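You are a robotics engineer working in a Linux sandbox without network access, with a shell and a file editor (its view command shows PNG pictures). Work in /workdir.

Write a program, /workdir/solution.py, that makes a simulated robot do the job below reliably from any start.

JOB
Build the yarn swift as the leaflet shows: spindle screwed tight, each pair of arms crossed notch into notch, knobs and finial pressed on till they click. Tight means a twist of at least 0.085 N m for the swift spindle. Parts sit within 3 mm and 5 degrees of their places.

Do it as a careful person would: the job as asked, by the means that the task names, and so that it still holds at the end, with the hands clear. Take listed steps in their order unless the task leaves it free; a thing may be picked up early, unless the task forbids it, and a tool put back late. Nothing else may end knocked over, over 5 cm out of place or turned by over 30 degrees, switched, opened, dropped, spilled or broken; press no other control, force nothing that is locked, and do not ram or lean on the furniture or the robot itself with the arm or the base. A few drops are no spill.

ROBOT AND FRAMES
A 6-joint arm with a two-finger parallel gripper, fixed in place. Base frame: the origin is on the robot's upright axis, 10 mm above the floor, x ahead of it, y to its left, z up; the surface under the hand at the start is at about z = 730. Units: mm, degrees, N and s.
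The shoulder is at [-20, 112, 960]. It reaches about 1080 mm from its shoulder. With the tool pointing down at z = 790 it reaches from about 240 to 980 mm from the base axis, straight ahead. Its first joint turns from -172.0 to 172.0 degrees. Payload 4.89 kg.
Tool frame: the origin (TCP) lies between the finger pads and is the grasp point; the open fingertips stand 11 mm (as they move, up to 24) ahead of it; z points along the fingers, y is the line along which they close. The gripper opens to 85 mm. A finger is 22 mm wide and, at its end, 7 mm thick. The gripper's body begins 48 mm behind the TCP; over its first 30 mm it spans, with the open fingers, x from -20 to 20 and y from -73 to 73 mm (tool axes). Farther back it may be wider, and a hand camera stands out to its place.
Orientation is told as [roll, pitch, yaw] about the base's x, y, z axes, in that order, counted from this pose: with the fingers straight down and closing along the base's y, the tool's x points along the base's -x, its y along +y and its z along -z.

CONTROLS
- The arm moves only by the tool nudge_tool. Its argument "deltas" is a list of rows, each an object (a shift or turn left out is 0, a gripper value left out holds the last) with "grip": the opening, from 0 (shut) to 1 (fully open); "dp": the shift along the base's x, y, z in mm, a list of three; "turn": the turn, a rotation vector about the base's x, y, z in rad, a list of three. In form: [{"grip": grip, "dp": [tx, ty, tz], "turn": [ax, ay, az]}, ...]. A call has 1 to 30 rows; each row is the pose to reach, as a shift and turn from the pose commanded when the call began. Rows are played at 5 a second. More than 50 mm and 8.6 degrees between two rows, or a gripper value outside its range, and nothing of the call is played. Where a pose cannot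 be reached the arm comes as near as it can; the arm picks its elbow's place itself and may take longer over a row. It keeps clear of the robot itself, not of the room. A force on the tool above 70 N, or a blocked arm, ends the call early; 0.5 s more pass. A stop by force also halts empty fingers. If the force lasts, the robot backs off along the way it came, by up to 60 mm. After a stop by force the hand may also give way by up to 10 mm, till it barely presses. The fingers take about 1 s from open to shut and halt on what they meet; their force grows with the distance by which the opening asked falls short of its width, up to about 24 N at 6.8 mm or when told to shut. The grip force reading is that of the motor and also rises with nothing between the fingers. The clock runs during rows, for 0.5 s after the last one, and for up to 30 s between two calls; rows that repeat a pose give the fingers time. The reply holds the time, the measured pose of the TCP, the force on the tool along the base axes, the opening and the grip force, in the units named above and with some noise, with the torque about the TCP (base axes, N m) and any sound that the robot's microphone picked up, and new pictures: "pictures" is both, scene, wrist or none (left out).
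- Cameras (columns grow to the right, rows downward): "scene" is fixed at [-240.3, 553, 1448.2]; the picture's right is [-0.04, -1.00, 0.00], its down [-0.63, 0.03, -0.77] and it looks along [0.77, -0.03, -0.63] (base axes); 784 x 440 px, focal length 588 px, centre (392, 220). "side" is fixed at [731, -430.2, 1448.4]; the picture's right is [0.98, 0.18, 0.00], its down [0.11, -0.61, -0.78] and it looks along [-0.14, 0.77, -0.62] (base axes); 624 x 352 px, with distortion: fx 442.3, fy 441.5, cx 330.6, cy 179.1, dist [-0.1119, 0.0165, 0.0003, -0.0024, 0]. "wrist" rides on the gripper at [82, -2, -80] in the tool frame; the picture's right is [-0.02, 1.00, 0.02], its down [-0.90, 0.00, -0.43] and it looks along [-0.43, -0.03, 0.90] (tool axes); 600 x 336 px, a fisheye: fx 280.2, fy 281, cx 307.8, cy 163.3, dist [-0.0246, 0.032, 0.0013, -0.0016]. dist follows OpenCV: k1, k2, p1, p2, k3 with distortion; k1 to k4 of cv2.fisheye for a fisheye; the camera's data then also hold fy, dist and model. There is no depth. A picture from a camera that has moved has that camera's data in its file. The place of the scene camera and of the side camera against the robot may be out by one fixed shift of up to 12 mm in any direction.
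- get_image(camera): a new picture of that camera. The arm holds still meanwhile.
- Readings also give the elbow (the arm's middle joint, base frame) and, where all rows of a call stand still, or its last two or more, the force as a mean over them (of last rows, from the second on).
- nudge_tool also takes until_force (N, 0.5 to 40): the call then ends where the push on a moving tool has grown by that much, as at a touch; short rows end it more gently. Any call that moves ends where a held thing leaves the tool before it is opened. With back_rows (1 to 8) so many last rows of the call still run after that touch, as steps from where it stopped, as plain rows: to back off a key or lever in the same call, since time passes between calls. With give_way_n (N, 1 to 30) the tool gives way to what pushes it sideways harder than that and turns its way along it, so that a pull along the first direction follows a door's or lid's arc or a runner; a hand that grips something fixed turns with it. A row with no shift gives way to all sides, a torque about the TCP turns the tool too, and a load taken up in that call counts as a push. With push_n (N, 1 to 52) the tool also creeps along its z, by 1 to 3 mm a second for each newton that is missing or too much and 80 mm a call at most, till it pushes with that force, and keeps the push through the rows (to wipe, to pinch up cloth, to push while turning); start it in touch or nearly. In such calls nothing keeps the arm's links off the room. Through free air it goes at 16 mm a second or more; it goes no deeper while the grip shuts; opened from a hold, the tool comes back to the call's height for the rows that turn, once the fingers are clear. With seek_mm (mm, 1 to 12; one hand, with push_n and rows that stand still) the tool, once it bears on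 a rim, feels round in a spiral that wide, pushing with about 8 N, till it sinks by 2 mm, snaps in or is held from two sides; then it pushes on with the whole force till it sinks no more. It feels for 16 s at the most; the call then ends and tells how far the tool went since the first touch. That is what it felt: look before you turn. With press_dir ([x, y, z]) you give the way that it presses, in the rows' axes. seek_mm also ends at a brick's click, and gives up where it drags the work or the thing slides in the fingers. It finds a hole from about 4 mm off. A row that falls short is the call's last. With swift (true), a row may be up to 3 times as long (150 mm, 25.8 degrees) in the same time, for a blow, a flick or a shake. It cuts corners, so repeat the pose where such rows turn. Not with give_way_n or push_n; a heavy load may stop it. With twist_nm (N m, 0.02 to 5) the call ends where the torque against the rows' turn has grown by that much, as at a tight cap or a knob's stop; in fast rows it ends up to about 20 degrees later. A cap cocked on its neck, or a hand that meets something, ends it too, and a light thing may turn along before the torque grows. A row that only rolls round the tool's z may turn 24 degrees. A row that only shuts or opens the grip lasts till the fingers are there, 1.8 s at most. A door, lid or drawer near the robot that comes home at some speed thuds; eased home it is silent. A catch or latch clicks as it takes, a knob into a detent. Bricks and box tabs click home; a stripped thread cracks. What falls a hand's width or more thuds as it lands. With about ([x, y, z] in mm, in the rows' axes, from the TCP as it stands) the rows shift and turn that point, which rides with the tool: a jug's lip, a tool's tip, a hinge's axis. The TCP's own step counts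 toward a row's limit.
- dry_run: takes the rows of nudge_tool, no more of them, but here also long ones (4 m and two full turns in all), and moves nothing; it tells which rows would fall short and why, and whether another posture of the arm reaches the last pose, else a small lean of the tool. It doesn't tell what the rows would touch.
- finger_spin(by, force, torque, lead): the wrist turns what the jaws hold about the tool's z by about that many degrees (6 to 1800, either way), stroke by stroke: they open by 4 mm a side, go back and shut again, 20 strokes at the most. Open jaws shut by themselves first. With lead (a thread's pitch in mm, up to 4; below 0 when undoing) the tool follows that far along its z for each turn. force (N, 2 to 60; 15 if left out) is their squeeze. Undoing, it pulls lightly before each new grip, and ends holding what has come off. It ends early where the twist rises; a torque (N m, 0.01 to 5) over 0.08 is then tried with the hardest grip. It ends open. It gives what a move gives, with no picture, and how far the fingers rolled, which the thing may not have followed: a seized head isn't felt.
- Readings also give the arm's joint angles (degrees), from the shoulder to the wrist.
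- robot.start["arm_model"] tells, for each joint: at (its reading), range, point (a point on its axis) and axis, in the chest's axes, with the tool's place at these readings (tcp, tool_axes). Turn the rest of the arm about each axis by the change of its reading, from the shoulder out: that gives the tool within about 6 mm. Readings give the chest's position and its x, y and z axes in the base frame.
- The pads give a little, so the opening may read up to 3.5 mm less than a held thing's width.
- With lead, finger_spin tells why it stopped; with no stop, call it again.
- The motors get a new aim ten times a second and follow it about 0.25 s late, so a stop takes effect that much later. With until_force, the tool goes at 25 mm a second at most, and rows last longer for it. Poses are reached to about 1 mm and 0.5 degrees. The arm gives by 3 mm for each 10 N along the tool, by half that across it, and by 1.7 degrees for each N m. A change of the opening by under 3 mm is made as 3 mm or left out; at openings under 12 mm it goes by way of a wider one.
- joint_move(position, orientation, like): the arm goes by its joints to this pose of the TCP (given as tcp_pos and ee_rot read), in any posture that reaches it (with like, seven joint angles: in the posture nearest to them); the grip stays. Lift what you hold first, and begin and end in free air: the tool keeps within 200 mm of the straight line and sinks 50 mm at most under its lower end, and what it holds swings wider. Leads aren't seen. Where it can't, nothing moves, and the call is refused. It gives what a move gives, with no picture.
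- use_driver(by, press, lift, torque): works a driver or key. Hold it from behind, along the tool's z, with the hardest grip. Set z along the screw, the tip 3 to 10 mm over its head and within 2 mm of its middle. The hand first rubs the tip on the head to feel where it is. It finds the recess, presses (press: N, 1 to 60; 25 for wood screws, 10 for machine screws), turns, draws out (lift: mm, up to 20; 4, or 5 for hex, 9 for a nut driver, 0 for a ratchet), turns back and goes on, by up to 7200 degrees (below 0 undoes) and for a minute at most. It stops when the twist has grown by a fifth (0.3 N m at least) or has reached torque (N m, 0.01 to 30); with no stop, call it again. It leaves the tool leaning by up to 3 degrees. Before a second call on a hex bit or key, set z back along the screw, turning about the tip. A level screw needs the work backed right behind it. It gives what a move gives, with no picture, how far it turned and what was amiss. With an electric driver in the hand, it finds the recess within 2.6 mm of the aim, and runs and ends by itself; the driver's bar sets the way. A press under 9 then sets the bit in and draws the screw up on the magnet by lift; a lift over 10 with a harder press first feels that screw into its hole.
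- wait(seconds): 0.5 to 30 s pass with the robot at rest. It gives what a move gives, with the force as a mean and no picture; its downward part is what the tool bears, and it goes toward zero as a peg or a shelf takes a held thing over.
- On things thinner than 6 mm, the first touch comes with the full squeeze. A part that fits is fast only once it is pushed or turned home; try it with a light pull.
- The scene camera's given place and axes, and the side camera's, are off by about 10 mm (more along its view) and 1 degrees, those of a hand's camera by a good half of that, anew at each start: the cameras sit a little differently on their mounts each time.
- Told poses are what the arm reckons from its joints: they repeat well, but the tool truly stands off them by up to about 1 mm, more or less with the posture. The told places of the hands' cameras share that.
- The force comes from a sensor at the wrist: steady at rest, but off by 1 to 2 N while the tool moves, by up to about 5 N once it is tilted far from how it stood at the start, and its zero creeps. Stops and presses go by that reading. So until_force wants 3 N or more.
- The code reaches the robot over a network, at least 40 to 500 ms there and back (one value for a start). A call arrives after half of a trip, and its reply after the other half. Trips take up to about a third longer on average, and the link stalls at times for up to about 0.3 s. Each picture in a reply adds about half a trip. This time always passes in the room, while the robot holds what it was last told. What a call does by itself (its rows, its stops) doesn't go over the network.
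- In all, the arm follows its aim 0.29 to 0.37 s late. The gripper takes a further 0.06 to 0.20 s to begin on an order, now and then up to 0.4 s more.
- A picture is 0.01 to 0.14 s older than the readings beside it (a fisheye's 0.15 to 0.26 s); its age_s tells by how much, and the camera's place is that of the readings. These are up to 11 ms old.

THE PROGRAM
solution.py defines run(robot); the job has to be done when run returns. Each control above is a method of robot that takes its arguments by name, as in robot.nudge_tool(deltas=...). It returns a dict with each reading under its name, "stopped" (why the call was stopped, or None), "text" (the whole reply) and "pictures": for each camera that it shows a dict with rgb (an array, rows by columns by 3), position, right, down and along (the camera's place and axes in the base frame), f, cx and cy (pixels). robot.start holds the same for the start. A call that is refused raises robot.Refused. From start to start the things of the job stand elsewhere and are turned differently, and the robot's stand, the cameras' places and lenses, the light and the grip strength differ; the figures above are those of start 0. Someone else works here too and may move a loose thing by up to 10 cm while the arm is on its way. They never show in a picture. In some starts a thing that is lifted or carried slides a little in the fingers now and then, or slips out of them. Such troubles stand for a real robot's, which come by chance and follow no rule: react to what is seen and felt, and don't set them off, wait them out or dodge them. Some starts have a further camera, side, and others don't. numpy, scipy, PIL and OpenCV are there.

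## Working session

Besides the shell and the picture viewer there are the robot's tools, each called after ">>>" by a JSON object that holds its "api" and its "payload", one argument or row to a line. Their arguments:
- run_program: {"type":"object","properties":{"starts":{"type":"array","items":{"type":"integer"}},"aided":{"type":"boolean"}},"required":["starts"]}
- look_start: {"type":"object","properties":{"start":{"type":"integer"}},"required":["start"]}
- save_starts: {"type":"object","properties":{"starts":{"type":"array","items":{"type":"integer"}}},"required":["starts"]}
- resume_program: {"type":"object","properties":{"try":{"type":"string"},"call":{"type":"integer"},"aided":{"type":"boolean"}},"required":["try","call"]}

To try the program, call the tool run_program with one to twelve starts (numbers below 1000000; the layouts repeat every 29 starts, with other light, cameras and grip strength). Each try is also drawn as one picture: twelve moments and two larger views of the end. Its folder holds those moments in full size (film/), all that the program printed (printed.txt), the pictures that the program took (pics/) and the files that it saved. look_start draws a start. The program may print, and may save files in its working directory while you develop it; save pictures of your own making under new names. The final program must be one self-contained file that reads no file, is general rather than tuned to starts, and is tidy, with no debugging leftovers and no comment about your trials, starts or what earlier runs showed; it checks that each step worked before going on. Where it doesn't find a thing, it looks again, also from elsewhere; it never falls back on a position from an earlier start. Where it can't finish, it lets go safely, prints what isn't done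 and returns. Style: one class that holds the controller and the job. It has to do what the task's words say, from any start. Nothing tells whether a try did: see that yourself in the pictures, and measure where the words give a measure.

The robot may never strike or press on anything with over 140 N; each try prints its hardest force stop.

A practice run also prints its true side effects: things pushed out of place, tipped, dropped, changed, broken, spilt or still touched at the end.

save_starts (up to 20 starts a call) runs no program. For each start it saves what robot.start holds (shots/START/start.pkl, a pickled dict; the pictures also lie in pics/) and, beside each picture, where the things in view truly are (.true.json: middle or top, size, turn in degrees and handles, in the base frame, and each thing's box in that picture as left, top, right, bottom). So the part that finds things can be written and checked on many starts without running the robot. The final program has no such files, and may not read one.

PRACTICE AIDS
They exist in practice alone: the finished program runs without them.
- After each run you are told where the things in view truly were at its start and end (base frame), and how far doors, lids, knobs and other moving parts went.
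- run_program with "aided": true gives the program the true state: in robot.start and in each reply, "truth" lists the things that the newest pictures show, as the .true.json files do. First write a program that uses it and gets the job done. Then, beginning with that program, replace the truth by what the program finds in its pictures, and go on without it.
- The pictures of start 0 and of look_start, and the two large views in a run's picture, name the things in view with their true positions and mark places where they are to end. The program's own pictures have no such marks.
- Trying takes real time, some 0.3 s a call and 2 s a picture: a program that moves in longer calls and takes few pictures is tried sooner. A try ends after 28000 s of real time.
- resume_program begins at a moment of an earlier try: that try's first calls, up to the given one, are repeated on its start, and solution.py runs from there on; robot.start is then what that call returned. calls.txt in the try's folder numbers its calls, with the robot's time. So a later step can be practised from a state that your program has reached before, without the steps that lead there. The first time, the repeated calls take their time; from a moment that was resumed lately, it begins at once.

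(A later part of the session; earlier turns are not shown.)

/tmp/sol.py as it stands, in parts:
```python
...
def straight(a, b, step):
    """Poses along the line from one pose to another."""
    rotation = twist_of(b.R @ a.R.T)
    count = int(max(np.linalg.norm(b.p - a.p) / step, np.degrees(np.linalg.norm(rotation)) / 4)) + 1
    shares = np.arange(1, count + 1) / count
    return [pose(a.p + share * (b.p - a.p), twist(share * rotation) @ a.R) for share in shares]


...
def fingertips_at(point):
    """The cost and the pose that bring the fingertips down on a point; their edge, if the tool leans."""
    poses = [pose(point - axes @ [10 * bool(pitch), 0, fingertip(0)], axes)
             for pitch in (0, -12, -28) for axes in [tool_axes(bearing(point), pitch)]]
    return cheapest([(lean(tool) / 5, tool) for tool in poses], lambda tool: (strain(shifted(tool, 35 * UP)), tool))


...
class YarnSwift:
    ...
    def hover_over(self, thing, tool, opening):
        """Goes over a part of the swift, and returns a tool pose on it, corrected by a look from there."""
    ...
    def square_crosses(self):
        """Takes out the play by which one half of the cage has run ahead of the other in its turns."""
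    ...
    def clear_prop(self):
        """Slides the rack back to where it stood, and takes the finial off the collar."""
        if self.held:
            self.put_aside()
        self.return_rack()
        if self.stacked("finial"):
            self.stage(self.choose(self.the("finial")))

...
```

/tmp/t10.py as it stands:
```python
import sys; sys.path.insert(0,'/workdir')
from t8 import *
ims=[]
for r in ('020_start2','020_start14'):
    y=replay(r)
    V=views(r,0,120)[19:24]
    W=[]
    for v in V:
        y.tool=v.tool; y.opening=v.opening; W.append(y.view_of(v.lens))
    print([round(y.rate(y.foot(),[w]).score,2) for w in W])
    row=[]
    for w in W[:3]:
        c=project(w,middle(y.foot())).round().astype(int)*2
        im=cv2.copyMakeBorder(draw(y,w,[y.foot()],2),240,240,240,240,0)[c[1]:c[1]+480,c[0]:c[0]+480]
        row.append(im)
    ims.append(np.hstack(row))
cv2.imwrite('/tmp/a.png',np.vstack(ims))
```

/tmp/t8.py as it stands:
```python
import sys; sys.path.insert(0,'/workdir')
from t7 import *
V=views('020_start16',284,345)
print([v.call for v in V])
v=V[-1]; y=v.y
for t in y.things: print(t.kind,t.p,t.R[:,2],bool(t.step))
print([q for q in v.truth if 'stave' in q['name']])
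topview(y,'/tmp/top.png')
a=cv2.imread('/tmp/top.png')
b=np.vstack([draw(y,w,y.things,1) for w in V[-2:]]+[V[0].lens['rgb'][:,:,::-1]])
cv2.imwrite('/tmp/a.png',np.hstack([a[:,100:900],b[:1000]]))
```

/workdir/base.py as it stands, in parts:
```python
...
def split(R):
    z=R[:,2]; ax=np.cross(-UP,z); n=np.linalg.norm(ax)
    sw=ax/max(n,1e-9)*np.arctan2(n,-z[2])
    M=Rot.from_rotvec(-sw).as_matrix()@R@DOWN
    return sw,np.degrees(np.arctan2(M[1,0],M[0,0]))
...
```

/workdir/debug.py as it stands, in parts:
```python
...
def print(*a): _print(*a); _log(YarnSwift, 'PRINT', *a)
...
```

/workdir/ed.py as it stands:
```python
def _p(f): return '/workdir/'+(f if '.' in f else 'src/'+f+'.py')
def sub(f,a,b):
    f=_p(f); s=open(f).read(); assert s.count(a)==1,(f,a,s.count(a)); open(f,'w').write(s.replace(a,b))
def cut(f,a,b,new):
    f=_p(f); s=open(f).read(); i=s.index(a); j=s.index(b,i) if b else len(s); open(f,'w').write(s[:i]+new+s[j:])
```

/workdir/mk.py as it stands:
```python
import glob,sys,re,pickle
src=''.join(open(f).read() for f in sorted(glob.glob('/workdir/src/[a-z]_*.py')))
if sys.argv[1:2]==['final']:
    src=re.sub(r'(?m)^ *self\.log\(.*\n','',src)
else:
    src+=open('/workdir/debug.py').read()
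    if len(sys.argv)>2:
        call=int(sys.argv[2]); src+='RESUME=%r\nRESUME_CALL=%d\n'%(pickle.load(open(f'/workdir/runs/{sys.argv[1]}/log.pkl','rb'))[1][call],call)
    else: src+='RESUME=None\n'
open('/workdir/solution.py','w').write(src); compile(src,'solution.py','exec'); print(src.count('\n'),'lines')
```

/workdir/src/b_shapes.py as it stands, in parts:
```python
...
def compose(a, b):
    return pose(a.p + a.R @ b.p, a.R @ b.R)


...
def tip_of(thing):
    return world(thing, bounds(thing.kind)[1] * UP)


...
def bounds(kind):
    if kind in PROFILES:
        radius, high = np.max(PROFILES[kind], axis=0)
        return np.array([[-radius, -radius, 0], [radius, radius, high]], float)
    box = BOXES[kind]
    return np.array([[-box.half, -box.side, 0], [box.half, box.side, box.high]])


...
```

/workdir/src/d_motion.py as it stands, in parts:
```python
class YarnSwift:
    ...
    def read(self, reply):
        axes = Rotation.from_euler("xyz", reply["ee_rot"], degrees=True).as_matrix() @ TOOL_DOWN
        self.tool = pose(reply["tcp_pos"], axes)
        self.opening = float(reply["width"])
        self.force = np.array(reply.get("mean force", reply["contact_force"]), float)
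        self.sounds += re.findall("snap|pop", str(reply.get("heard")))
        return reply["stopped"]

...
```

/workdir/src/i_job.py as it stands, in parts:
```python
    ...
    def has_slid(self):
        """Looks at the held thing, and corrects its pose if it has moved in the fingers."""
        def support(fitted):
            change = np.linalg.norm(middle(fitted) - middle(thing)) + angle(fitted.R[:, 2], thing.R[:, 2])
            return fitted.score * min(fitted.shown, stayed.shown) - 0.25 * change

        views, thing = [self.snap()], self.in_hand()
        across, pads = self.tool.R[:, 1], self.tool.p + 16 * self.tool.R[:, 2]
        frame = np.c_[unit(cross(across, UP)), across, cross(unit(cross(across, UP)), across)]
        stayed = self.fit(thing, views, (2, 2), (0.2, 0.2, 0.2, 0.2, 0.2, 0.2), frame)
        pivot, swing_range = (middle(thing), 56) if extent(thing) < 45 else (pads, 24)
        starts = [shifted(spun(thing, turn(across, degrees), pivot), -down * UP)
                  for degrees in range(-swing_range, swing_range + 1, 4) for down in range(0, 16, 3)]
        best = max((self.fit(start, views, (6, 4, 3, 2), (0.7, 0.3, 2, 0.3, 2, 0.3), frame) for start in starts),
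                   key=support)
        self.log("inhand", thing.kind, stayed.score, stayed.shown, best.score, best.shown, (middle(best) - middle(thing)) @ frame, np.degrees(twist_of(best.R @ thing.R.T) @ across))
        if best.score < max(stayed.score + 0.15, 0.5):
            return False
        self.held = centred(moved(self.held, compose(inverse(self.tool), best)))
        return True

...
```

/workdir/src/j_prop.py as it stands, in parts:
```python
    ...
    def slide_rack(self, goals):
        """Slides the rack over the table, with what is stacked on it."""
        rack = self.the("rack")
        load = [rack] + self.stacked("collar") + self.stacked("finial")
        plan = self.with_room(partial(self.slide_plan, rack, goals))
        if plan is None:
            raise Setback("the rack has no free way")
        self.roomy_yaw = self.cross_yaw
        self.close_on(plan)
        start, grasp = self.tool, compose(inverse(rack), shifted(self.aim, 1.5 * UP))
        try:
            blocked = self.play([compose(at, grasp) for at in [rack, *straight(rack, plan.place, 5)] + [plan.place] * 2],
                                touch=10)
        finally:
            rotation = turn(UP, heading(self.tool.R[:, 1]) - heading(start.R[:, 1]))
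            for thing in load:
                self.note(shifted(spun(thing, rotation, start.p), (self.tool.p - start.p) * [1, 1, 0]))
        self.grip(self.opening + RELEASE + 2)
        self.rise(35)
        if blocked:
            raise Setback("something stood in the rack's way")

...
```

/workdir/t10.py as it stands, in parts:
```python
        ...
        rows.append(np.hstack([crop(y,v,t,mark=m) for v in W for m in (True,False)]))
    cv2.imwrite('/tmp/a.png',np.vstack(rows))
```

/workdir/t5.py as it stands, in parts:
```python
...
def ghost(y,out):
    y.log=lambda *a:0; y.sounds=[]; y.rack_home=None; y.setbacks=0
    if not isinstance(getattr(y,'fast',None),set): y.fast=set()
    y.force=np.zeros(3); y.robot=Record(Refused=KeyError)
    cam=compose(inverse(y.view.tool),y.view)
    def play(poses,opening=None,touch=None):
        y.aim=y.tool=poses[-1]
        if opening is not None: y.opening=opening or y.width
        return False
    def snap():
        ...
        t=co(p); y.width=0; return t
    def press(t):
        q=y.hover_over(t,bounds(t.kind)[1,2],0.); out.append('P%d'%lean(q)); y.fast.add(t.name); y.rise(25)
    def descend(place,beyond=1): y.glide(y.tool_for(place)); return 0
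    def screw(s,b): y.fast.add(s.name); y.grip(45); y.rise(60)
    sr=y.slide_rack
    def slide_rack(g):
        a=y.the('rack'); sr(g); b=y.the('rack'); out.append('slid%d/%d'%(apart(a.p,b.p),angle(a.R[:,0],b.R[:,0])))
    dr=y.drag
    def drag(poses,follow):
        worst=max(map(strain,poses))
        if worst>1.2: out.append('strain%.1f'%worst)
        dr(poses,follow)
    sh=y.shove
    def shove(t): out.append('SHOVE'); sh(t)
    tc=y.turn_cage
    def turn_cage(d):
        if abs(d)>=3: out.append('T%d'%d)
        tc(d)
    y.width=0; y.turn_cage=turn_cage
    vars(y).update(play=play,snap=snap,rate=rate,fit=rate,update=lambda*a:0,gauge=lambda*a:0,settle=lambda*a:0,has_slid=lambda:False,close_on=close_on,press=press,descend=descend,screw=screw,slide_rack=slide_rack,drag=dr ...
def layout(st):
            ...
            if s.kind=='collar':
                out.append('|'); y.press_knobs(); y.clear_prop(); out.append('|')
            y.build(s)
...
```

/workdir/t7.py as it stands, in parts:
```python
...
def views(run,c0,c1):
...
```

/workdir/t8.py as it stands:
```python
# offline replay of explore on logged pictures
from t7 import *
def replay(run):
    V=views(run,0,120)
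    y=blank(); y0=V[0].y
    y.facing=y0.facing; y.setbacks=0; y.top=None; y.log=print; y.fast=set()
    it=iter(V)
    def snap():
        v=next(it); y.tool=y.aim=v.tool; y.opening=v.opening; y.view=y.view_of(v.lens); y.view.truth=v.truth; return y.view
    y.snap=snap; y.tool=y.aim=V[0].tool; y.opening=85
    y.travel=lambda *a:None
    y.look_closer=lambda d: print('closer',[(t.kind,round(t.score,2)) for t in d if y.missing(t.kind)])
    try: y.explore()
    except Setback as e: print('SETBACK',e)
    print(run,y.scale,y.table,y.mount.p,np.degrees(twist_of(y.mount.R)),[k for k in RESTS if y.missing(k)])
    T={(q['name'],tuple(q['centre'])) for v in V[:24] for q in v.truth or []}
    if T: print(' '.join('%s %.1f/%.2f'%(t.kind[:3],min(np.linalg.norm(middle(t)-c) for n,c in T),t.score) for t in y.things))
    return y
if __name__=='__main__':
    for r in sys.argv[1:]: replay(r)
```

```bash
cd /workdir && python3 - <<'E'
import glob,re,collections,numpy as np
D=collections.defaultdict(list)
for f in sorted(glob.glob('runs/02[6-9]_*/log.txt')+glob.glob('runs/030_*/log.txt')):
    L=open(f).read().split('\n')
    for i,l in enumerate(L):
        m=re.match(r'\[(\d+)\] inhand (\w+) (\S+) (\S+) (\S+) (\S+) (.*)',l)
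        if m:
            c,k,s,n,b,bn,rest=m.groups(); D[k].append((float(s),int(n)))
            if float(s)<0.4 or float(b)>float(s)+0.12: print(f[5:16],c,k,s,n,b,bn,rest,'|',' '.join(x[:50] for x in L[i+1:i+3]))
for k,v in D.items(): v=np.array(v); print(k,len(v),np.percentile(v[:,0],[0,10,50]),np.percentile(v[:,1],[0,10,50]))
E
```

```text
026_start30 308 stave 0.43 83 0.78 84 [-0.01 -0.06 -3.51] 0.74 | [308]   SLID [310] inhand stave 0.73 85 0.74 85 [ 0.07 -0.09 -0
026_start30 445 knob 0.34 17 0.76 18 [ 0.13 -0.04  0.86] -0.07 | [445]   SLID [447] inhand knob 0.7 18 0.76 17 [-0.07 -0.02 -0.3
026_start46 66 knob 0.45 20 0.8 20 [0.12 0.08 0.71] -0.15 | [66]   SLID [68] inhand knob 0.73 21 0.8 20 [-0.01  0.08 -0.34
026_start46 205 sleeve 0.67 76 0.86 75 [-0.24  0.19  0.59] 0.43 | [205]   SLID [207] inhand sleeve 0.83 76 0.87 75 [-0.18  0.19  
026_start46 232 stave 0.62 79 0.84 80 [-0.04  0.04  0.29] 1.17 | [232]   SLID [234] inhand stave 0.7 80 0.84 79 [-0.1  -0.01 -0.
026_start46 234 stave 0.7 80 0.84 79 [-0.1  -0.01 -0.81] 0.19 | [236] descend [-0.25 -0.56 -0.66] [ 0.8 -0.3  0. ] [242] confirm 0.73 239 [-0.31  1.04 -1.  ] 0.35
026_start46 257 stave 0.59 66 0.77 64 [-0.12  0.25  0.09] 0.79 | [257]   SLID [259] inhand stave 0.66 66 0.75 64 [0.   0.25 0.45
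026_start46 283 stave 0.61 65 0.77 65 [0.03 0.02 0.74] 0.68 | [283]   SLID [285] inhand stave 0.72 66 0.75 65 [-0.08  0.04 -0
026_start46 308 stave 0.59 65 0.74 63 [0.02 0.18 0.54] 0.77 | [310] descend [ 0.22 -0.43 -0.57] [0.1 0.  0. ] [316] confirm 0.71 235 [-0.09 -0.29 -0.23] 0.1
026_start46 369 arm 0.69 57 0.81 58 [0.11 0.05 0.59] -0.08 | [371] descend [ 0.54 -0.23 -0.6 ] [ 0.2 -0.2  0.3] [377] confirm 0.69 359 [-0.28  0.45 -0.55] 0.47
026_start46 392 knob 0.51 19 0.68 18 [0.12 0.03 0.46] -0.08 | [392]   SLID [394] inhand knob 0.67 18 0.68 18 [ 0.07  0.03 -0.
026_start46 417 knob 0.66 21 0.79 21 [0.04 0.06 0.47] -0.06 | [419] descend [ 0.46 -0.32 -0.11] [-0.2 -0.4  1.4] [425] confirm 0.78 86 [0.55 0.12 0.51] 0.24
026_start46 640 finial 0.64 37 0.87 37 [0.03 0.08 0.85] -0.29 | [640]   SLID [642] inhand finial 0.85 37 0.87 37 [-0.04  0.13  
026_start46 657 collar 0.62 51 0.81 51 [0.11 0.11 0.55] 0.47 | [657]   SLID [659] inhand collar 0.82 51 0.83 51 [ 0.03 -0.04  
026_start65 95 spindle 0.2 29 0.43 39 [ 1.66 -0.04  0.31] 8.74 | [96] descend [ 0.25 -0.33  2.38] [ 0.3  1.1 -2.1] [102] UPDATE gone ['spi(501,376,849.7)0.63'] new [
026_start65 177 arm 0.32 59 0.83 73 [-0.11  0.07 -5.72] 4.89 | [177]   SLID [180] inhand arm 0.71 73 0.84 84 [ 0.05  0.13 -0.7
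026_start65 180 arm 0.71 73 0.84 84 [ 0.05  0.13 -0.79] 0.12 | [184] descend [0.63 0.18 1.07] [ 0.1 -0.7  2.1] [191] confirm 0.77 340 [-0.57  0.75 -0.66] 0.33
026_start65 227 stave 0.44 85 0.8 82 [-0.05  0.44  0.19] 0.84 | [227]   SLID [229] inhand stave 0.61 83 0.84 79 [-0.    0.36  0
026_start65 229 stave 0.61 83 0.84 79 [-0.    0.36  0.29] -0.06 | [229]   SLID [231] inhand stave 0.68 83 0.84 79 [-0.01  0.35  0
026_start65 231 stave 0.68 83 0.84 79 [-0.01  0.35  0.06] -0.11 | [231]   SLID [233] descend [ 0.78 -0.12 -0.68] [ 0.6 -1.5 -1. ]
026_start65 254 stave 0.51 71 0.72 65 [0.02 0.38 0.08] 0.57 | [254]   SLID [256] inhand stave 0.38 73 0.63 64 [0.04 0.46 0.1 
026_start65 256 stave 0.38 73 0.63 64 [0.04 0.46 0.1 ] 0.2 | [256]   SLID [258] inhand stave 0.35 75 0.61 65 [-0.02  0.48 -0
026_start65 258 stave 0.35 75 0.61 65 [-0.02  0.48 -0.29] 0.0 | [258]   SLID [260] descend [-0.88 -0.14 -1.04] [ 0.4 -0.9  0. ]
026_start65 281 stave 0.5 69 0.76 65 [-0.04  0.26 -0.01] 0.69 | [281]   SLID [283] inhand stave 0.55 75 0.74 64 [0.01 0.35 0.07
026_start65 283 stave 0.55 75 0.74 64 [0.01 0.35 0.07] -0.03 | [283]   SLID [285] inhand stave 0.54 77 0.74 66 [-0.01  0.38 -0
026_start65 285 stave 0.54 77 0.74 66 [-0.01  0.38 -0.07] 0.04 | [285]   SLID [287] descend [ 0.22 -0.5  -0.75] [ 0.  -0.2 -0.6]
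026_start65 308 stave 0.48 73 0.77 65 [-0.09  0.38 -0.6 ] 0.73 | [308]   SLID [310] inhand stave 0.51 73 0.72 65 [0.03 0.43 0.14
026_start65 310 stave 0.51 73 0.72 65 [0.03 0.43 0.14] 0.06 | [310]   SLID [312] inhand stave 0.56 74 0.77 64 [ 0.03  0.41 -0
026_start65 312 stave 0.56 74 0.77 64 [ 0.03  0.41 -0.05] 0.03 | [312]   SLID [314] descend [-0.2  -0.26 -0.86] [ 0.2  0.3 -1.1]
026_start65 352 arm 0.37 57 0.68 58 [0.03 0.3  0.49] -0.04 | [352]   SLID [354] inhand arm 0.44 57 0.67 58 [-0.01  0.29  0.0
026_start65 354 arm 0.44 57 0.67 58 [-0.01  0.29  0.03] -0.02 | [354]   SLID [356] inhand arm 0.46 57 0.69 58 [-0.    0.26  0.0
026_start65 356 arm 0.46 57 0.69 58 [-0.    0.26  0.07] -0.06 | [356]   SLID [358] descend [ 0.14  0.15 -0.28] [1.  0.8 0.4]
026_start65 405 knob 0.49 18 0.68 18 [0.13 0.04 0.45] -0.02 | [405]   SLID [407] inhand knob 0.58 18 0.6 18 [ 0.05  0.06 -0.1
026_start65 454 knob 0.49 15 0.63 24 [ 0.3   0.07 -0.13] 4.03 | [456] descend [-0.19  0.4  -0.62] [-0.7 -0.2  0.2] [462] confirm 0.84 86 [-0.61  0.28  0.54] 0.19
026_start65 503 collar 0.56 53 0.78 52 [0.02 0.1  0.56] 0.21 | [503]   SLID [505] inhand collar 0.72 52 0.79 53 [-0.02  0.08 -
026_start73 196 stave 0.45 97 0.85 114 [  0.17   0.02 -14.17] 0.53 | [196]   SLID [198] inhand stave 0.79 115 0.84 116 [ 0.09 -0.25 
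026_start73 224 knob 0.56 16 0.76 22 [ 0.27 -0.03 -0.18] 3.79 | [224]   SLID [226] inhand knob 0.56 22 0.72 22 [ 0.36 -0.03 -0.
026_start73 226 knob 0.56 22 0.72 22 [ 0.36 -0.03 -0.09] -0.25 | [226]   SLID [228] inhand knob 0.73 22 0.73 22 [ 0.01 -0.03 -0.
026_start73 352 knob 0.28 17 0.77 17 [ 0.1  -0.04  0.76] 0.04 | [352]   SLID [354] inhand knob 0.72 16 0.75 16 [ 0.06 -0.04  0.
026_start73 400 knob 0.45 16 0.77 16 [ 0.09 -0.02  0.58] -0.08 | [400]   SLID [402] inhand knob 0.77 16 0.77 16 [ 0.04 -0.02  0.
026_start82 439 finial 0.64 61 0.81 62 [-0.03 -0.01  0.58] 1.13 | [439]   SLID [441] inhand finial 0.77 61 0.81 61 [-0.14  0.05 -
026_start82 456 finial 0.66 34 0.8 35 [ 0.11 -0.02 -0.43] 0.69 | [457] descend [ 0.25 -0.13  0.69] [-1.   2.2  2.7] [463] prop 253.13 32.09
026_start82 622 finial 0.34 35 0.86 35 [0.1  0.02 1.1 ] -0.33 | [622]   SLID [624] inhand finial 0.82 35 0.87 35 [-0.1  -0.01 -
026_start84 255 stave 0.66 101 0.81 109 [-0.04 -0.05 -1.38] 0.56 | [255]   SLID [257] inhand stave 0.79 109 0.8 109 [ 0.03 -0.07  
026_start84 361 arm 0.68 96 0.82 95 [ 0.48 -0.22  0.37] -0.02 | [363] descend [-0.1  -0.12  7.83] [ 0.6 -0.2  1.2] [364] rubbed [-0.3  -0.21  0.16] [ 0.  -0.6 -0.6]
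026_start84 499 finial 0.43 49 0.7 49 [-0.07 -0.08  0.59] 0.97 | [499]   SLID [501] inhand finial 0.68 49 0.71 50 [-0.13 -0.03 -
026_start86 66 spindle 0.7 119 0.83 119 [0.13 0.17 0.56] 0.14 | [67] descend [-0.16  0.4   0.19] [-0.4 -0.6 -1.9] [73] pick spi(-11,574,748.8)0.74 lean 48 grasp [-1
026_start86 97 spindle 0.62 157 0.76 156 [ 0.25 -0.28 -1.8 ] 0.19 | [99] descend [ 0.07 -0.11  1.69] [-0.3 -0.1  2.6] [100] spin 7.73 None
026_start86 335 stave 0.65 79 0.8 77 [ 0.04 -0.07  0.06] 0.79 | [335]   SLID [337] inhand stave 0.77 79 0.79 79 [ 0.05 -0.12 -0
026_start86 449 knob 0.62 19 0.81 19 [ 0.08 -0.03  0.53] -0.09 | [449]   SLID [451] inhand knob 0.78 19 0.81 19 [-0.03 -0.03 -0.
026_start86 521 knob 0.44 20 0.81 22 [ 0.16  0.03 -0.79] 0.16 | [521]   SLID [523] inhand knob 0.72 22 0.78 22 [ 0.05  0.06 -0.
026_start86 603 finial 0.68 34 0.85 34 [0.25 0.03 0.79] 0.14 | [603]   SLID [605] inhand finial 0.85 34 0.85 34 [ 0.02  0.02 -
026_start86 625 finial 0.64 35 0.77 34 [ 0.06 -0.06  0.44] 0.21 | [626] descend [-0.15  0.07  1.06] [-2.4  0.4 -0.5] [632] prop 213.1 31.98
026_start86 756 finial 0.54 39 0.85 38 [-0.    0.09  1.02] 0.39 | [756]   SLID [758] inhand finial 0.7 38 0.86 38 [0.09 0.11 0.66
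026_start86 758 finial 0.7 38 0.86 38 [0.09 0.11 0.66] -0.21 | [758]   SLID [758] PRINT Setback: the finial can't be set down 
026_start86 775 collar 0.34 53 0.76 52 [0.14 0.04 0.92] 0.4 | [775]   SLID [777] inhand collar 0.8 52 0.8 52 [ 0.27 -0.03 -0.
030_start59 160 arm 0.42 60 0.84 57 [ 0.55  0.   -0.18] 1.09 | [160]   SLID [162] inhand arm 0.82 56 0.87 56 [ 0.38 -0.02 -0.4
030_start59 186 arm 0.69 59 0.81 58 [-0.43  0.08  0.43] -0.38 | [189] descend [-0.39  0.11  7.34] [-0.2  1.   0.7] [190] rubbed [-0.2   0.16  0.41] [ 0.1  0.8 -0.9]
030_start59 233 stave 0.57 63 0.72 63 [-0.06  0.27  0.27] 0.66 | [235] descend [-0.2   0.58 -0.88] [0.2 1.6 1. ] [241] confirm 0.77 236 [ 0.1   0.29 -0.88] 0.36
030_start59 424 knob 0.61 17 0.77 17 [0.05 0.04 0.49] 0.01 | [424]   SLID [426] inhand knob 0.76 17 0.78 17 [0.02 0.04 0.16]
030_start59 496 collar 0.71 56 0.87 56 [0.15 0.01 0.63] -0.09 | [496]   SLID [498] inhand collar 0.84 55 0.88 56 [-0.02  0.07 -
030_start59 710 finial 0.0 34 0.47 45 [  0.1    0.07 -11.12] -12.09 | [712] descend [ 0.22 -0.28  5.23] [-1.3  2.1  0.5] [713] rubbed [0.18 0.2  0.25] [-1.2  1.7  1.3]
030_start59 741 finial 0.0 34 0.5 40 [  0.16   0.03 -10.49] -11.97 | [743] descend [ 0.23 -0.04  5.39] [-1.   1.4  1.1] [744] rubbed [ 0.26 -0.58  0.13] [-1.8  2.9  0.6]
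030_start59 768 finial 0.0 34 0.52 41 [  0.16   0.04 -10.63] -12.37 | [768]   SLID [770] inhand finial 0.53 40 0.52 40 [0.03 0.   0.1
030_start59 793 finial 0.67 33 0.81 33 [-0.1   0.13  0.14] 3.61 | [795] descend [-0.32  0.05  0.3 ] [-0.8  0.7  2.7] [801] confirm 0.78 141 [0.4  0.54 2.04] 0.66
030_start60 66 spindle 0.64 125 0.8 125 [0.1  0.09 0.6 ] -0.04 | [66]   SLID [68] inhand spindle 0.79 125 0.8 125 [ 0.1   0.08 
030_start60 220 stave 0.66 67 0.84 64 [-0.09  0.24  0.1 ] 0.84 | [220]   SLID [222] inhand stave 0.82 67 0.84 66 [-0.    0.06  0
030_start60 356 knob 0.51 18 0.79 18 [ 0.09 -0.    0.53] 0.05 | [356]   SLID [358] inhand knob 0.79 18 0.79 18 [ 0.05  0.01 -0.
030_start60 471 finial 0.16 62 0.78 62 [-0.07  0.01  1.54] 2.49 | [471]   SLID [473] inhand finial 0.75 63 0.81 61 [-0.12  0.04  
030_start60 646 collar 0.03 51 0.3 49 [ 0.26 -0.03  1.94] 4.21 | [648] descend [ 0.26  0.07 -0.5 ] [1.2 1.  0.5] [654] confirm 0.87 135 [-0.07  0.26 -0.47] 0.22
030_start60 665 finial 0.52 33 0.74 33 [0.01 0.19 0.84] -0.08 | [665]   SLID [667] inhand finial 0.44 34 0.81 34 [-0.23  0.09 -
030_start60 667 finial 0.44 34 0.81 34 [-0.23  0.09 -0.84] 0.11 | [667]   SLID [669] inhand finial 0.57 34 0.81 34 [0.03 0.14 0.8
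030_start60 669 finial 0.57 34 0.81 34 [0.03 0.14 0.82] -0.3 | [669]   SLID [671] descend [0.23 0.37 1.56] [0.9 0.2 5.6]
030_start61 67 spindle 0.47 24 0.84 26 [ 0.25 -0.28 -3.07] 0.52 | [67]   SLID [69] inhand spindle 0.84 24 0.84 24 [ 0.02 -0.13 -
030_start61 172 sleeve 0.73 76 0.86 75 [-0.14  0.03  0.63] 0.29 | [175] descend [ 0.09  0.04 -0.47] [ 0.2 -0.6  1.1] [181] confirm 0.76 172 [0.18 0.1  0.01] 0.04
030_start61 220 stave 0.62 61 0.78 61 [ 0.03 -0.    0.44] 0.69 | [220]   SLID [222] inhand stave 0.77 61 0.8 61 [-0.03 -0.03 -0.
030_start61 383 knob 0.65 20 0.81 20 [ 0.08 -0.02  0.5 ] -0.12 | [383]   SLID [385] inhand knob 0.81 20 0.81 20 [ 0.01 -0.02  0.
030_start61 410 knob 0.43 21 0.81 20 [0.18 0.02 0.7 ] -0.3 | [410]   SLID [412] inhand knob 0.76 19 0.79 20 [ 0.05  0.06 -0.
030_start61 439 collar 0.72 55 0.86 55 [0.16 0.08 0.54] 0.05 | [440] descend [0.16 0.37 0.4 ] [ 0.4 -0.3  0.1] [450] pick fin(765,-102,756.3)0.58 lean 38 grasp [
030_start71 95 spindle 0.56 152 0.77 148 [0.13 0.32 1.06] -0.59 | [95]   SLID [97] inhand spindle 0.74 150 0.78 149 [0.02 0.24 0
030_start71 127 spindle 0.5 150 0.82 153 [ 0.03  0.06 -5.3 ] 0.75 | [127]   SLID [129] inhand spindle 0.81 151 0.82 150 [0.07 0.   
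030_start71 151 spindle 0.59 149 0.8 148 [0.21 0.03 1.15] -0.56 | [151]   SLID [153] inhand spindle 0.77 149 0.79 149 [-0.04  0.1
030_start71 182 spindle 0.55 148 0.78 153 [-0.52  0.21 -1.84] 1.58 | [182]   SLID [184] inhand spindle 0.75 154 0.84 155 [-0.17 -0.1
030_start71 206 spindle 0.57 152 0.76 149 [0.2  0.23 1.3 ] -0.56 | [206]   SLID [208] inhand spindle 0.78 148 0.78 148 [ 0.01  0.1
030_start71 237 spindle 0.55 149 0.81 150 [-0.31 -0.07 -1.35] 1.04 | [237]   SLID [239] inhand spindle 0.79 150 0.82 150 [ 0.01 -0.1
030_start71 261 spindle 0.6 150 0.76 150 [ 0.21 -0.19  0.41] -0.56 | [261]   SLID [263] inhand spindle 0.75 150 0.78 150 [ 0.13 -0.1
030_start71 290 spindle 0.59 148 0.82 152 [-0.3  -0.08 -1.17] 1.28 | [290]   SLID [294] inhand spindle 0.8 153 0.84 151 [ 0.03 -0.13
030_start71 316 spindle 0.57 151 0.72 148 [0.11 0.24 0.9 ] -0.6 | [316]   SLID [318] inhand spindle 0.77 149 0.79 149 [0.08 0.07 
030_start71 347 spindle 0.55 149 0.81 150 [-0.42  0.02 -1.53] 1.29 | [347]   SLID [349] inhand spindle 0.78 150 0.83 150 [-0.04 -0.1
030_start71 379 spindle 0.14 151 0.18 142 [  4.96   0.01 -15.2 ] -4.43 | [381] descend [ 0.83 -0.33  5.01] [ 0.  -0.3 -4.4] [382] rubbed [-0.35 -1.35 -0.92] [ 0.3  0.  -4.3]
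030_start71 408 spindle 0.45 150 0.77 155 [-0.51  0.27 -4.54] 1.17 | [408]   SLID [410] inhand spindle 0.77 155 0.8 153 [-0.16  0.27
030_start71 434 spindle 0.6 152 0.75 148 [0.15 0.24 0.95] -0.59 | [434]   SLID [436] inhand spindle 0.66 151 0.73 148 [0.03 0.34 
030_start71 464 spindle 0.35 148 0.61 142 [0.43 0.15 1.17] -1.69 | [464]   SLID [466] inhand spindle 0.64 142 0.75 142 [0.21 0.23 
030_start77 78 spindle 0.66 27 0.79 27 [ 0.31  0.09 -0.05] 0.72 | [79] descend [-0.23  0.41  0.11] [-0.5  0.4 -4. ] [87] pick spi(180,532,844.5)0.81 lean 0 grasp [  0
030_start77 248 stave 0.65 95 0.83 94 [0.25 0.27 0.24] 0.59 | [248]   SLID [250] inhand stave 0.83 94 0.85 95 [ 0.15  0.21 -0
030_start77 452 finial 0.48 38 0.78 38 [ 0.39  0.05 -0.25] -1.34 | [452]   SLID [454] inhand finial 0.78 38 0.78 37 [ 0.02  0.08 -
030_start77 582 finial 0.55 35 0.83 34 [0.04 0.13 0.78] -0.09 | [582]   SLID [584] inhand finial 0.76 34 0.79 34 [-0.18  0.11 -
030_start83 214 sleeve 0.49 80 0.85 80 [ 0.35 -0.1   0.83] 0.05 | [214]   SLID [216] inhand sleeve 0.82 80 0.85 80 [ 0.27 -0.1  -
030_start83 328 arm 0.37 91 0.74 90 [-0.08 -0.03 -4.11] 3.94 | [328]   SLID [330] inhand arm 0.71 90 0.74 89 [ 0.15  0.09 -0.0
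030_start83 351 arm 0.71 102 0.88 100 [ 0.13 -0.12  0.95] -0.19 | [351]   SLID [353] inhand arm 0.87 100 0.89 100 [ 0.09 -0.03 -0
030_start83 496 finial 0.62 63 0.75 63 [-0.15 -0.1   0.28] 1.23 | [497] descend [-0.2  -0.08 -0.18] [0.8 0.2 0.1] [503] pick fin(472,410,747.9)0.73 lean 44 grasp [-
spindle 61 [0.14 0.55 0.74] [ 24. 112. 149.]
ring 13 [0.78  0.784 0.86 ] [54.  56.6 64. ]
arm 58 [0.32  0.537 0.75 ] [47.  55.7 72.5]
sleeve 15 [0.49  0.634 0.77 ] [70.  71.4 76. ]
stave 70 [0.35  0.509 0.69 ] [61. 63. 81.]
knob 71 [0.28 0.49 0.72] [13. 16. 18.]
collar 28 [0.03  0.602 0.8  ] [51. 51. 55.]
finial 59 [0.    0.438 0.71 ] [17.  32.8 35. ]
```

```bash
cd /workdir && export OMP_NUM_THREADS=1 OPENBLAS_NUM_THREADS=1 && awk -F'[][]' '$2>=640 && $2<=830' runs/030_start59/log.txt | grep -v "\] press" | cut -c1-150 | head -70; cat > /tmp/q.py <<'E'
import sys; sys.path.insert(0,'/workdir')
from t10 import *
V=views('030_start59',700,795)
print([v.call for v in V])
W=[v for v in V if v.held]+[v for v in V if v.call in (704,705,706,735,736,737,762,763,764,787,788,789)]
W=sorted(W,key=lambda v:v.call)
ims=[]
for v in W:
    im=cv2.resize(v.lens['rgb'][130:336,200:420,::-1],None,fx=1.3,fy=1.3); cv2.putText(im,'%d w%.1f'%(v.call,v.opening),(2,12),0,.5,(255,255,255)); ims.append(im)
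ims=(ims+[ims[0]*0]*10)[:10]
cv2.imwrite('/tmp/a.png',np.vstack([np.hstack(ims[:5]),np.hstack(ims[5:])]))
E
python3 mk.py; python3 /tmp/q.py
```

```text
[646] === STEP clear_prop cpu 148
[651] pick rac(546,502,753.8)0.76 lean 0 grasp [-34.     0.    23.63] gap 9.0
[669] pick fin(559,599,791.3)0.70 lean 0 grasp [ 0.    0.   25.48] gap 9.0
[676] inhand finial 0.86 34 0.87 34 [-0.05  0.04  0.09] -0.19
[677] descend [0.27 0.31 0.04] [-0.9  1.5  0.1]
[679] === STEP 15 collar cpu 149
[683] pick col(558,600,768.0)0.78 lean 0 grasp [ 0.    0.   24.67] gap 9.0
[690] inhand collar 0.75 55 0.79 55 [-0.12  0.12 -0.17] -0.26
[692] descend [-0.4   0.45 -0.47] [-0.9  1.7  2.5]
[698] confirm 0.78 138 [-0.6   0.06 -0.15] 0.17
[698] === STEP 16 finial pressed on cpu 152
[703] pick fin(301,603,761.6)0.64 lean 0 grasp [ 0.    0.   25.48] gap 9.0
[710] inhand finial 0.0 34 0.47 45 [  0.1    0.07 -11.12] -12.09
[712] descend [ 0.22 -0.28  5.23] [-1.3  2.1  0.5]
[713] rubbed [0.18 0.2  0.25] [-1.2  1.7  1.3]
[714] descend [0.12 0.22 5.33] [-0.9  2.5  1. ]
[716] descend [0.06 0.42 5.23] [-1.   1.9  0.9]
[717] rubbed [-0.18  0.1   0.27] [-1.8  1.8  0.3]
[718] descend [-0.24  0.12  5.23] [-2.   1.8  0.6]
[720] descend [0.32 0.06 5.03] [-1.1  2.1  1. ]
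[721] rubbed [-0.42 -0.46  0.  ] [-1.8  1.3  1.8]
[722] descend [ 0.22 -0.44  4.53] [-0.7  2.   1.4]
[724] descend [0.92 0.12 5.43] [-1.5  1.6  0.5]
[725] rubbed [ 0.68 -0.4   0.15] [-2.1  2.4  0.6]
[726] descend [ 0.62 -0.38  5.43] [-2.   2.3  0.6]
[728] descend [ 0.17 -0.21  4.83] [-1.   1.7  1. ]
[729] rubbed [ 0.03 -0.34  0.4 ] [-1.9  1.9  0.9]
[730] descend [-0.03 -0.31  4.93] [-2.   2.4  0.8]
[732] descend [ 0.89 -0.23  5.63] [-2.   2.1  0.7]
[733] rubbed [ 0.55 -0.25  0.21] [-1.2  1.5  0.9]
[734] descend [ 0.59 -0.23  5.63] [-0.6  2.2  0.3]
[734] PRINT Setback: the finial did not go on.
[735] === STEP 16 finial pressed on cpu 153
[739] sighting 0.16 141
[741] inhand finial 0.0 34 0.5 40 [  0.16   0.03 -10.49] -11.97
[743] descend [ 0.23 -0.04  5.39] [-1.   1.4  1.1]
[744] rubbed [ 0.26 -0.58  0.13] [-1.8  2.9  0.6]
[745] descend [ 0.33 -0.74  5.19] [-0.8  2.8  1.1]
[747] descend [0.07 0.26 5.69] [-1.2  1.4  0.6]
[748] rubbed [0.3  0.22 0.18] [-1.1  1.7  0.6]
[749] descend [0.17 0.26 5.69] [-1.3  2.1  0.5]
[751] descend [ 0.03 -0.4   4.79] [-1.2  2.1  1.2]
[752] rubbed [ 0.16 -0.04  0.46] [-2.   0.4  2.6]
[753] descend [ 0.13 -0.2   4.89] [-1.1  1.2  1.4]
[755] descend [0.73 0.06 5.59] [-0.9  1.4  1.1]
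[756] rubbed [0.16 0.42 0.33] [-1.1  1.1  0.5]
[757] descend [0.13 0.56 5.59] [-1.2  1.3 -0.3]
[759] descend [ 0.38 -0.78  4.59] [-1.6  1.7  0.8]
[760] rubbed [ 0.41 -0.12  0.54] [-2.1  0.8  1.6]
[761] descend [ 0.48 -0.18  4.89] [-1.6  1.6  0.9]
[763] descend [0.3  0.01 5.69] [-0.9  2.3  0.5]
[764] rubbed [-0.27  0.37  0.05] [-1.9  1.9  0.9]
[765] descend [ 0.3  -0.29  5.49] [-1.4  1.7  0.8]
[765] PRINT Setback: the finial did not go on.
[768] inhand finial 0.0 34 0.52 41 [  0.16   0.04 -10.63] -12.37
[768]   SLID
[770] inhand finial 0.53 40 0.52 40 [0.03 0.   0.15] -0.02
[771] descend [ 0.35  0.15 -9.98] [-1.6  1.4 -0.3]
[773] === STEP 16 finial pressed on cpu 156
[777] sighting 0.11 139
[781] UPDATE gone ['fin(684,180,761.5)0.70'] new ['fin(678,174,756.6)0.73']
[785] pick fin(679,174,756.7)0.73 lean 44 grasp [-15.64   0.    26.18] gap 9.0
[793] inhand finial 0.67 33 0.81 33 [-0.1   0.13  0.14] 3.61
[795] descend [-0.32  0.05  0.3 ] [-0.8  0.7  2.7]
[801] confirm 0.78 141 [0.4  0.54 2.04] 0.66
[812] !! nudge_tool snap 
[814] PRINT The swift is built.
2255 lines
[701, 703, 705, 710, 737, 739, 741, 768, 770, 775, 777, 779, 781, 783, 785, 787, 793]
```

View /tmp/a.png

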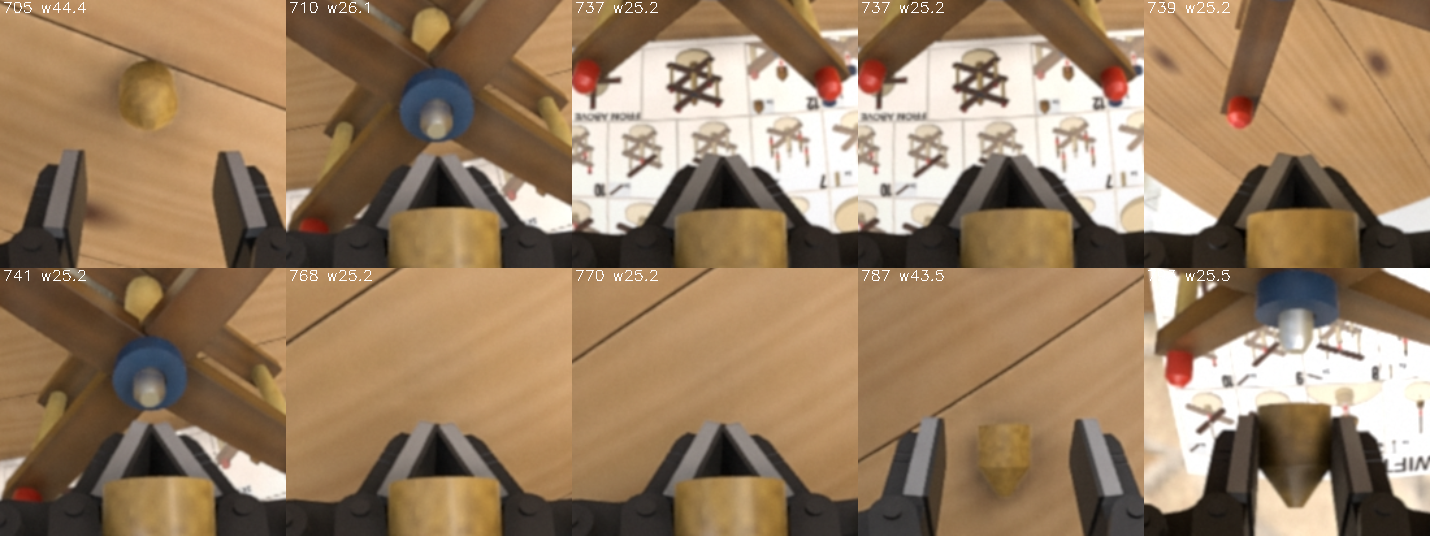

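```bash
cd /workdir && export OMP_NUM_THREADS=1 OPENBLAS_NUM_THREADS=1 && python3 - <<'E'
from ed import *
sub('i_job','max(stayed.score + 0.15, 0.5)','max(stayed.score + 0.15, 0.58)')
cut('t5.py','    dr=y.drag','    sh=y.shove','')
sub('t5.py','drag=drag,','')
sub('t5.py','y.rack_home=None;','y.rack_home=None; y.lash=5.5;')
sub('t5.py',"y.clear_prop(); out","y.clear_prop(); y.square_crosses(); y.turn_cage(2.5); out")
sub('j_prop','''        try:
            blocked = self.play([compose(at, grasp) for at in [rack, *straight(rack, plan.place, 5)] + [plan.place] * 2],
                                touch=10)
''','''        way = [rack, *straight(rack, plan.place, 5), plan.place, plan.place]
        try:
            blocked = self.play([compose(at, grasp) for at in way], touch=10)
''')
E
python3 mk.py; (timeout 3000 python3 t5.py 025_start{33,35,36,38,41,44,49,52,53,54,55,57} 026_start42 > /tmp/g1.txt 2>&1 &) ; timeout 570 python3 t5.py 2 3 5 10 14 16 18 19 024_start21 026_start{46,30} 020_start11 > /tmp/g2.txt 2>&1; cat /tmp/g1.txt /tmp/g2.txt | sed -E 's/\) .*\| (.*) \|/) | \1 |/' | cut -c1-230
```

```text
2255 lines
Traceback (most recent call last):
  File "/workdir/t5.py", line 59, in <module>
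    out.append('|'); y.press_knobs(); y.clear_prop(); y.square_crosses(); y.turn_cage(2.5); out.append('|')
                     ~~~~~~~~~~~~~^^
  File "/tmp/sol.py", line 2091, in press_knobs
    self.press(knob)
    ~~~~~~~~~~^^^^^^
  File "/workdir/t5.py", line 22, in press
    q=y.hover_over(t,bounds(t.kind)[1,2],0.); out.append('P%d'%lean(q)); y.fast.add(t.name); y.rise(25)
  File "/tmp/sol.py", line 1834, in hover_over
    self.travel(shifted(tool, 35 * UP), opening)
                ~~~~~~~^^^^^^^^^^^^^^^
  File "/tmp/sol.py", line 162, in shifted
    return moved(thing, pose(thing.p + step, thing.R))
                             ^^^^^^^
AttributeError: 'numpy.float64' object has no attribute 'p'
Traceback (most recent call last):
  File "/workdir/t5.py", line 59, in <module>
    out.append('|'); y.press_knobs(); y.clear_prop(); y.square_crosses(); y.turn_cage(2.5); out.append('|')
                     ~~~~~~~~~~~~~^^
  File "/tmp/sol.py", line 2091, in press_knobs
    self.press(knob)
    ~~~~~~~~~~^^^^^^
  File "/workdir/t5.py", line 22, in press
    q=y.hover_over(t,bounds(t.kind)[1,2],0.); out.append('P%d'%lean(q)); y.fast.add(t.name); y.rise(25)
  File "/tmp/sol.py", line 1834, in hover_over
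    self.travel(shifted(tool, 35 * UP), opening)
                ~~~~~~~^^^^^^^^^^^^^^^
  File "/tmp/sol.py", line 162, in shifted
    return moved(thing, pose(thing.p + step, thing.R))
                             ^^^^^^^
AttributeError: 'numpy.float64' object has no attribute 'p'
```

```bash
cd /workdir && export OMP_NUM_THREADS=1 OPENBLAS_NUM_THREADS=1 && python3 - <<'E'
from ed import *
sub('t5.py','y.hover_over(t,bounds(t.kind)[1,2],0.)','y.hover_over(t,fingertips_at(tip_of(t))[1],0.)')
E
(timeout 3000 python3 t5.py 025_start{33,35,36,38,41,44,49,52,53,54,55,57} 026_start42 > /tmp/g1.txt 2>&1 &) ; sleep 2; timeout 570 python3 t5.py 2 3 5 10 14 16 18 19 024_start21 026_start{46,30} 020_start11 > /tmp/g2.txt 2>&1; cat /tmp/g1.txt /tmp/g2.txt | sed -E 's/\) [^|]*\| (.*) \|/) | \1 |/' | cut -c1-230
```

```text
025_start33 42 r701 yaw -9 (4s) | co:0/0 fi:19/20 fi:36/54 ra:0/0 slid25/49 T-12 P0 T90 P0 T90 P0 T90 P0 T12 ra:0/0 slid25/49 fi:0/0 | co:0/0 fi:0/0 P0
025_start35 41 r683 yaw -45 (9s) | co:12/12 fi:52/38 ra:0/0 slid61/13 T-11 P0 T-89 P0 T-90 P0 T-90 P0 T11 ra:0/0 slid61/13 fi:0/0 | co:0/0 fi:0/0 P0
025_start36 45 r799 yaw -45 (14s) | co:12/12 fi:23/20 fi:44/46 ra:0/0 slid46/15 T-41 P0 T90 P0 T90 P0 T90 P0 T41 ra:0/0 slid46/15 fi:0/0 | co:0/0 fi:0/0 P0
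025_start38 65 r794 yaw 36 (5s) | co:0/0 fi:12/0 fi:44/46 ra:11/11 slid87/85 T-16 P0 T90 P0 T90 P0 T90 P0 T16 ra:11/11 slid87/85 fi:0/0 | co:0/0 fi:0/0 P0
025_start41 35 r707 yaw -27 (4s) | co:12/12 fi:36/54 ra:0/0 slid40/26 T12 P0 T-89 P0 T-90 P0 T-90 P0 T-12 ra:12/12 slid40/26 fi:12/12 | co:12/12 fi:0/0 P0
025_start44 43 r833 yaw 0 (2s) | co:0/0 fi:44/46 ra:0/0 slid184/29 T20 P0 T-89 P0 T-90 P0 T-90 P0 T-20 ra:0/0 slid184/29 fi:0/0 | co:0/0 fi:0/0 P0
025_start49 48 r706 yaw 18 (10s) | co:23/24 fi:44/46 ra:11/11 slid18/27 T-3 P0 T90 P0 T90 P0 T90 P0 T3 ra:11/11 slid18/27 fi:24/24 | co:24/24 fi:0/0 P0
025_start52 59 r733 yaw 0 (15s) | co:11/12 fi:35/54 ra:0/0 slid40/31 T-14 P0 T90 P0 T90 P0 T90 P0 T14 ra:0/0 slid40/31 fi:0/0 | co:12/11 fi:0/0 P0
025_start53 38 r516 yaw -45 (3s) | co:0/0 fi:0/0 fi:44/46 ra:11/11 slid113/12 T18 P0 T90 P0 T90 P0 T90 P0 T-18 ra:11/11 slid113/12 fi:0/0 | co:0/0 fi:0/0 P0
025_start54 34 r863 yaw 36 (9s) | co:0/0 fi:0/0 fi:44/46 ra:0/0 slid73/7 T-15 P0 T90 P0 T90 P0 T90 P0 T15 ra:0/0 slid73/7 fi:0/0 | co:12/12 fi:12/12 P12
025_start55 40 r867 yaw -18 (10s) | co:0/0 fi:12/0 fi:44/46 ra:0/0 slid120/1 T43 P0 T-89 P0 T-90 P0 T-90 P0 T-43 ra:0/0 slid120/1 fi:0/0 | co:12/12 fi:12/12 P12
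025_start57 45 r669 yaw -45 (7s) | co:11/12 fi:29/18g2 fi:37/54 ra:12/12 slid42/34 T24 P0 T90 P0 T90 P0 T89 P0 T-24 ra:0/0 slid42/34 fi:0/0 | co:12/11 fi:0/0 P0
2 50 r832 yaw 0 (7s) | co:23/24 fi:0/0 fi:44/46 ra:0/0 slid80/7 T10 P0 T90 P0 T90 P0 T90 P0 T-10 ra:12/12 slid80/7 fi:12/12 | co:12/11 fi:0/0 P0
3 53 r598 yaw -45 (5s) | co:0/0 fi:37/54g4 ra:0/0 slid162/12 T-39 P0 T89 P0 T90 P0 T90 P0 T39 ra:0/0 slid162/12 fi:0/0 | co:0/0 fi:0/0 P0
5 43 r498 yaw 0 (12s) | co:12/12 fi:43/46 ra:11/12 slid2/8 T-29 P0 T90 P0 T90 P0 T90 P0 T29 ra:11/12 slid2/8 fi:24/24 | co:12/12 fi:0/0 P0
10 32 r670 yaw -27 (5s) | co:0/0 fi:0/0 ra:12/12 slid56/24 T20 P0 T90 P0 T90 P0 T90 P0 T-20 ra:12/12 slid56/24 fi:0/0 | co:0/0 fi:0/0 P0
14 39 r636 yaw 18 (7s) | co:0/0 fi:19/20 fi:44/46 ra:0/0 slid37/32 T-18 P0 T90 P0 T90 P0 T90 P0 T18 ra:0/0 slid37/32 fi:0/0 | co:0/0 fi:0/0 P0
16 48 r656 yaw -9 (5s) | co:0/0 fi:37/54 ra:11/11 slid22/25 T-40 P0 T90 P0 T89 P0 T90 P0 T40 ra:11/11 slid22/25 fi:0/0 | co:0/0 fi:0/0 P0
18 35 r724 yaw 27 (1s) | co:0/0 fi:0/0 fi:44/46 ra:0/0 slid143/20 T-19 P0 T90 P0 T90 P0 T90 P0 T19 ra:0/0 slid143/20 fi:0/0 | co:0/0 fi:0/0 P0
19 45 r672 yaw 0 (12s) | co:11/12 fi:44/46 ra:12/12 slid32/27 T-20 P0 T90 P0 T90 P0 T90 P0 T20 ra:12/12 slid32/27 fi:0/0 | co:12/12 fi:0/0 P0
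024_start21 24 r694 yaw 18 (0s) | co:11/12 fi:44/46 ra:0/0 slid36/29 T-17 P0 T90 P0 T90 P0 T90 P0 T17 ra:0/0 slid36/29 fi:0/0 | co:12/12 fi:0/0 P0
026_start46 56 r783 yaw 26 (28s) | co:11/12 fi:0/0 ra:11/11 slid29/22 T-25 P0 T90 P0 T90 P0 T90 P0 T25 ra:11/11 slid29/22 fi:0/0 | co:12/12 fi:0/0 P0
026_start30 43 r752 yaw -45 (14s) | co:0/0 fi:0/0 ra:0/0 slid67/28 T41 P0 T-89 P0 T-90 P0 T-89 P0 T-41 ra:0/0 slid67/28 fi:0/0 | co:0/0 fi:0/0 P0
020_start11 87 r667 yaw 26 (23s) | co:12/12 fi:0/0 fi:36/54 ra:0/0 slid55/62 T31 P0 T-89 P0 T-90 P0 T-89 P0 T-31 ra:0/0 slid55/62 fi:0/0 | co:0/0 fi:0/0 P0
```

```bash
cd /workdir && sleep 100; tail -1 /tmp/g1.txt | cut -c1-400; python3 mk.py; tail -2 solution.py
```

```text
026_start42 124 r785 yaw 27 (1s) sp:1/3 sp:47/45 sp:0/0 ri:39/39 ar:0/0 ar:0/0 sl:11/12 st:11/12 st:0/0 st:0/0 st:11/12 ar:0/0 ar:0/0 kn:12/12 kn:0/0 kn:0/0 kn:11/12 | co:12/12 fi:44/46 T20 ra:12/12 slid23/30 T-34 P0 T90 P0 T89 P0 T90 P0 T34 ra:12/12 slid23/30 fi:0/0 | co:0/0 fi:0/0 P0
2255 lines
    pickle.dump((_LOG, _STATES), open('log.pkl', 'wb'))
RESUME=None
```

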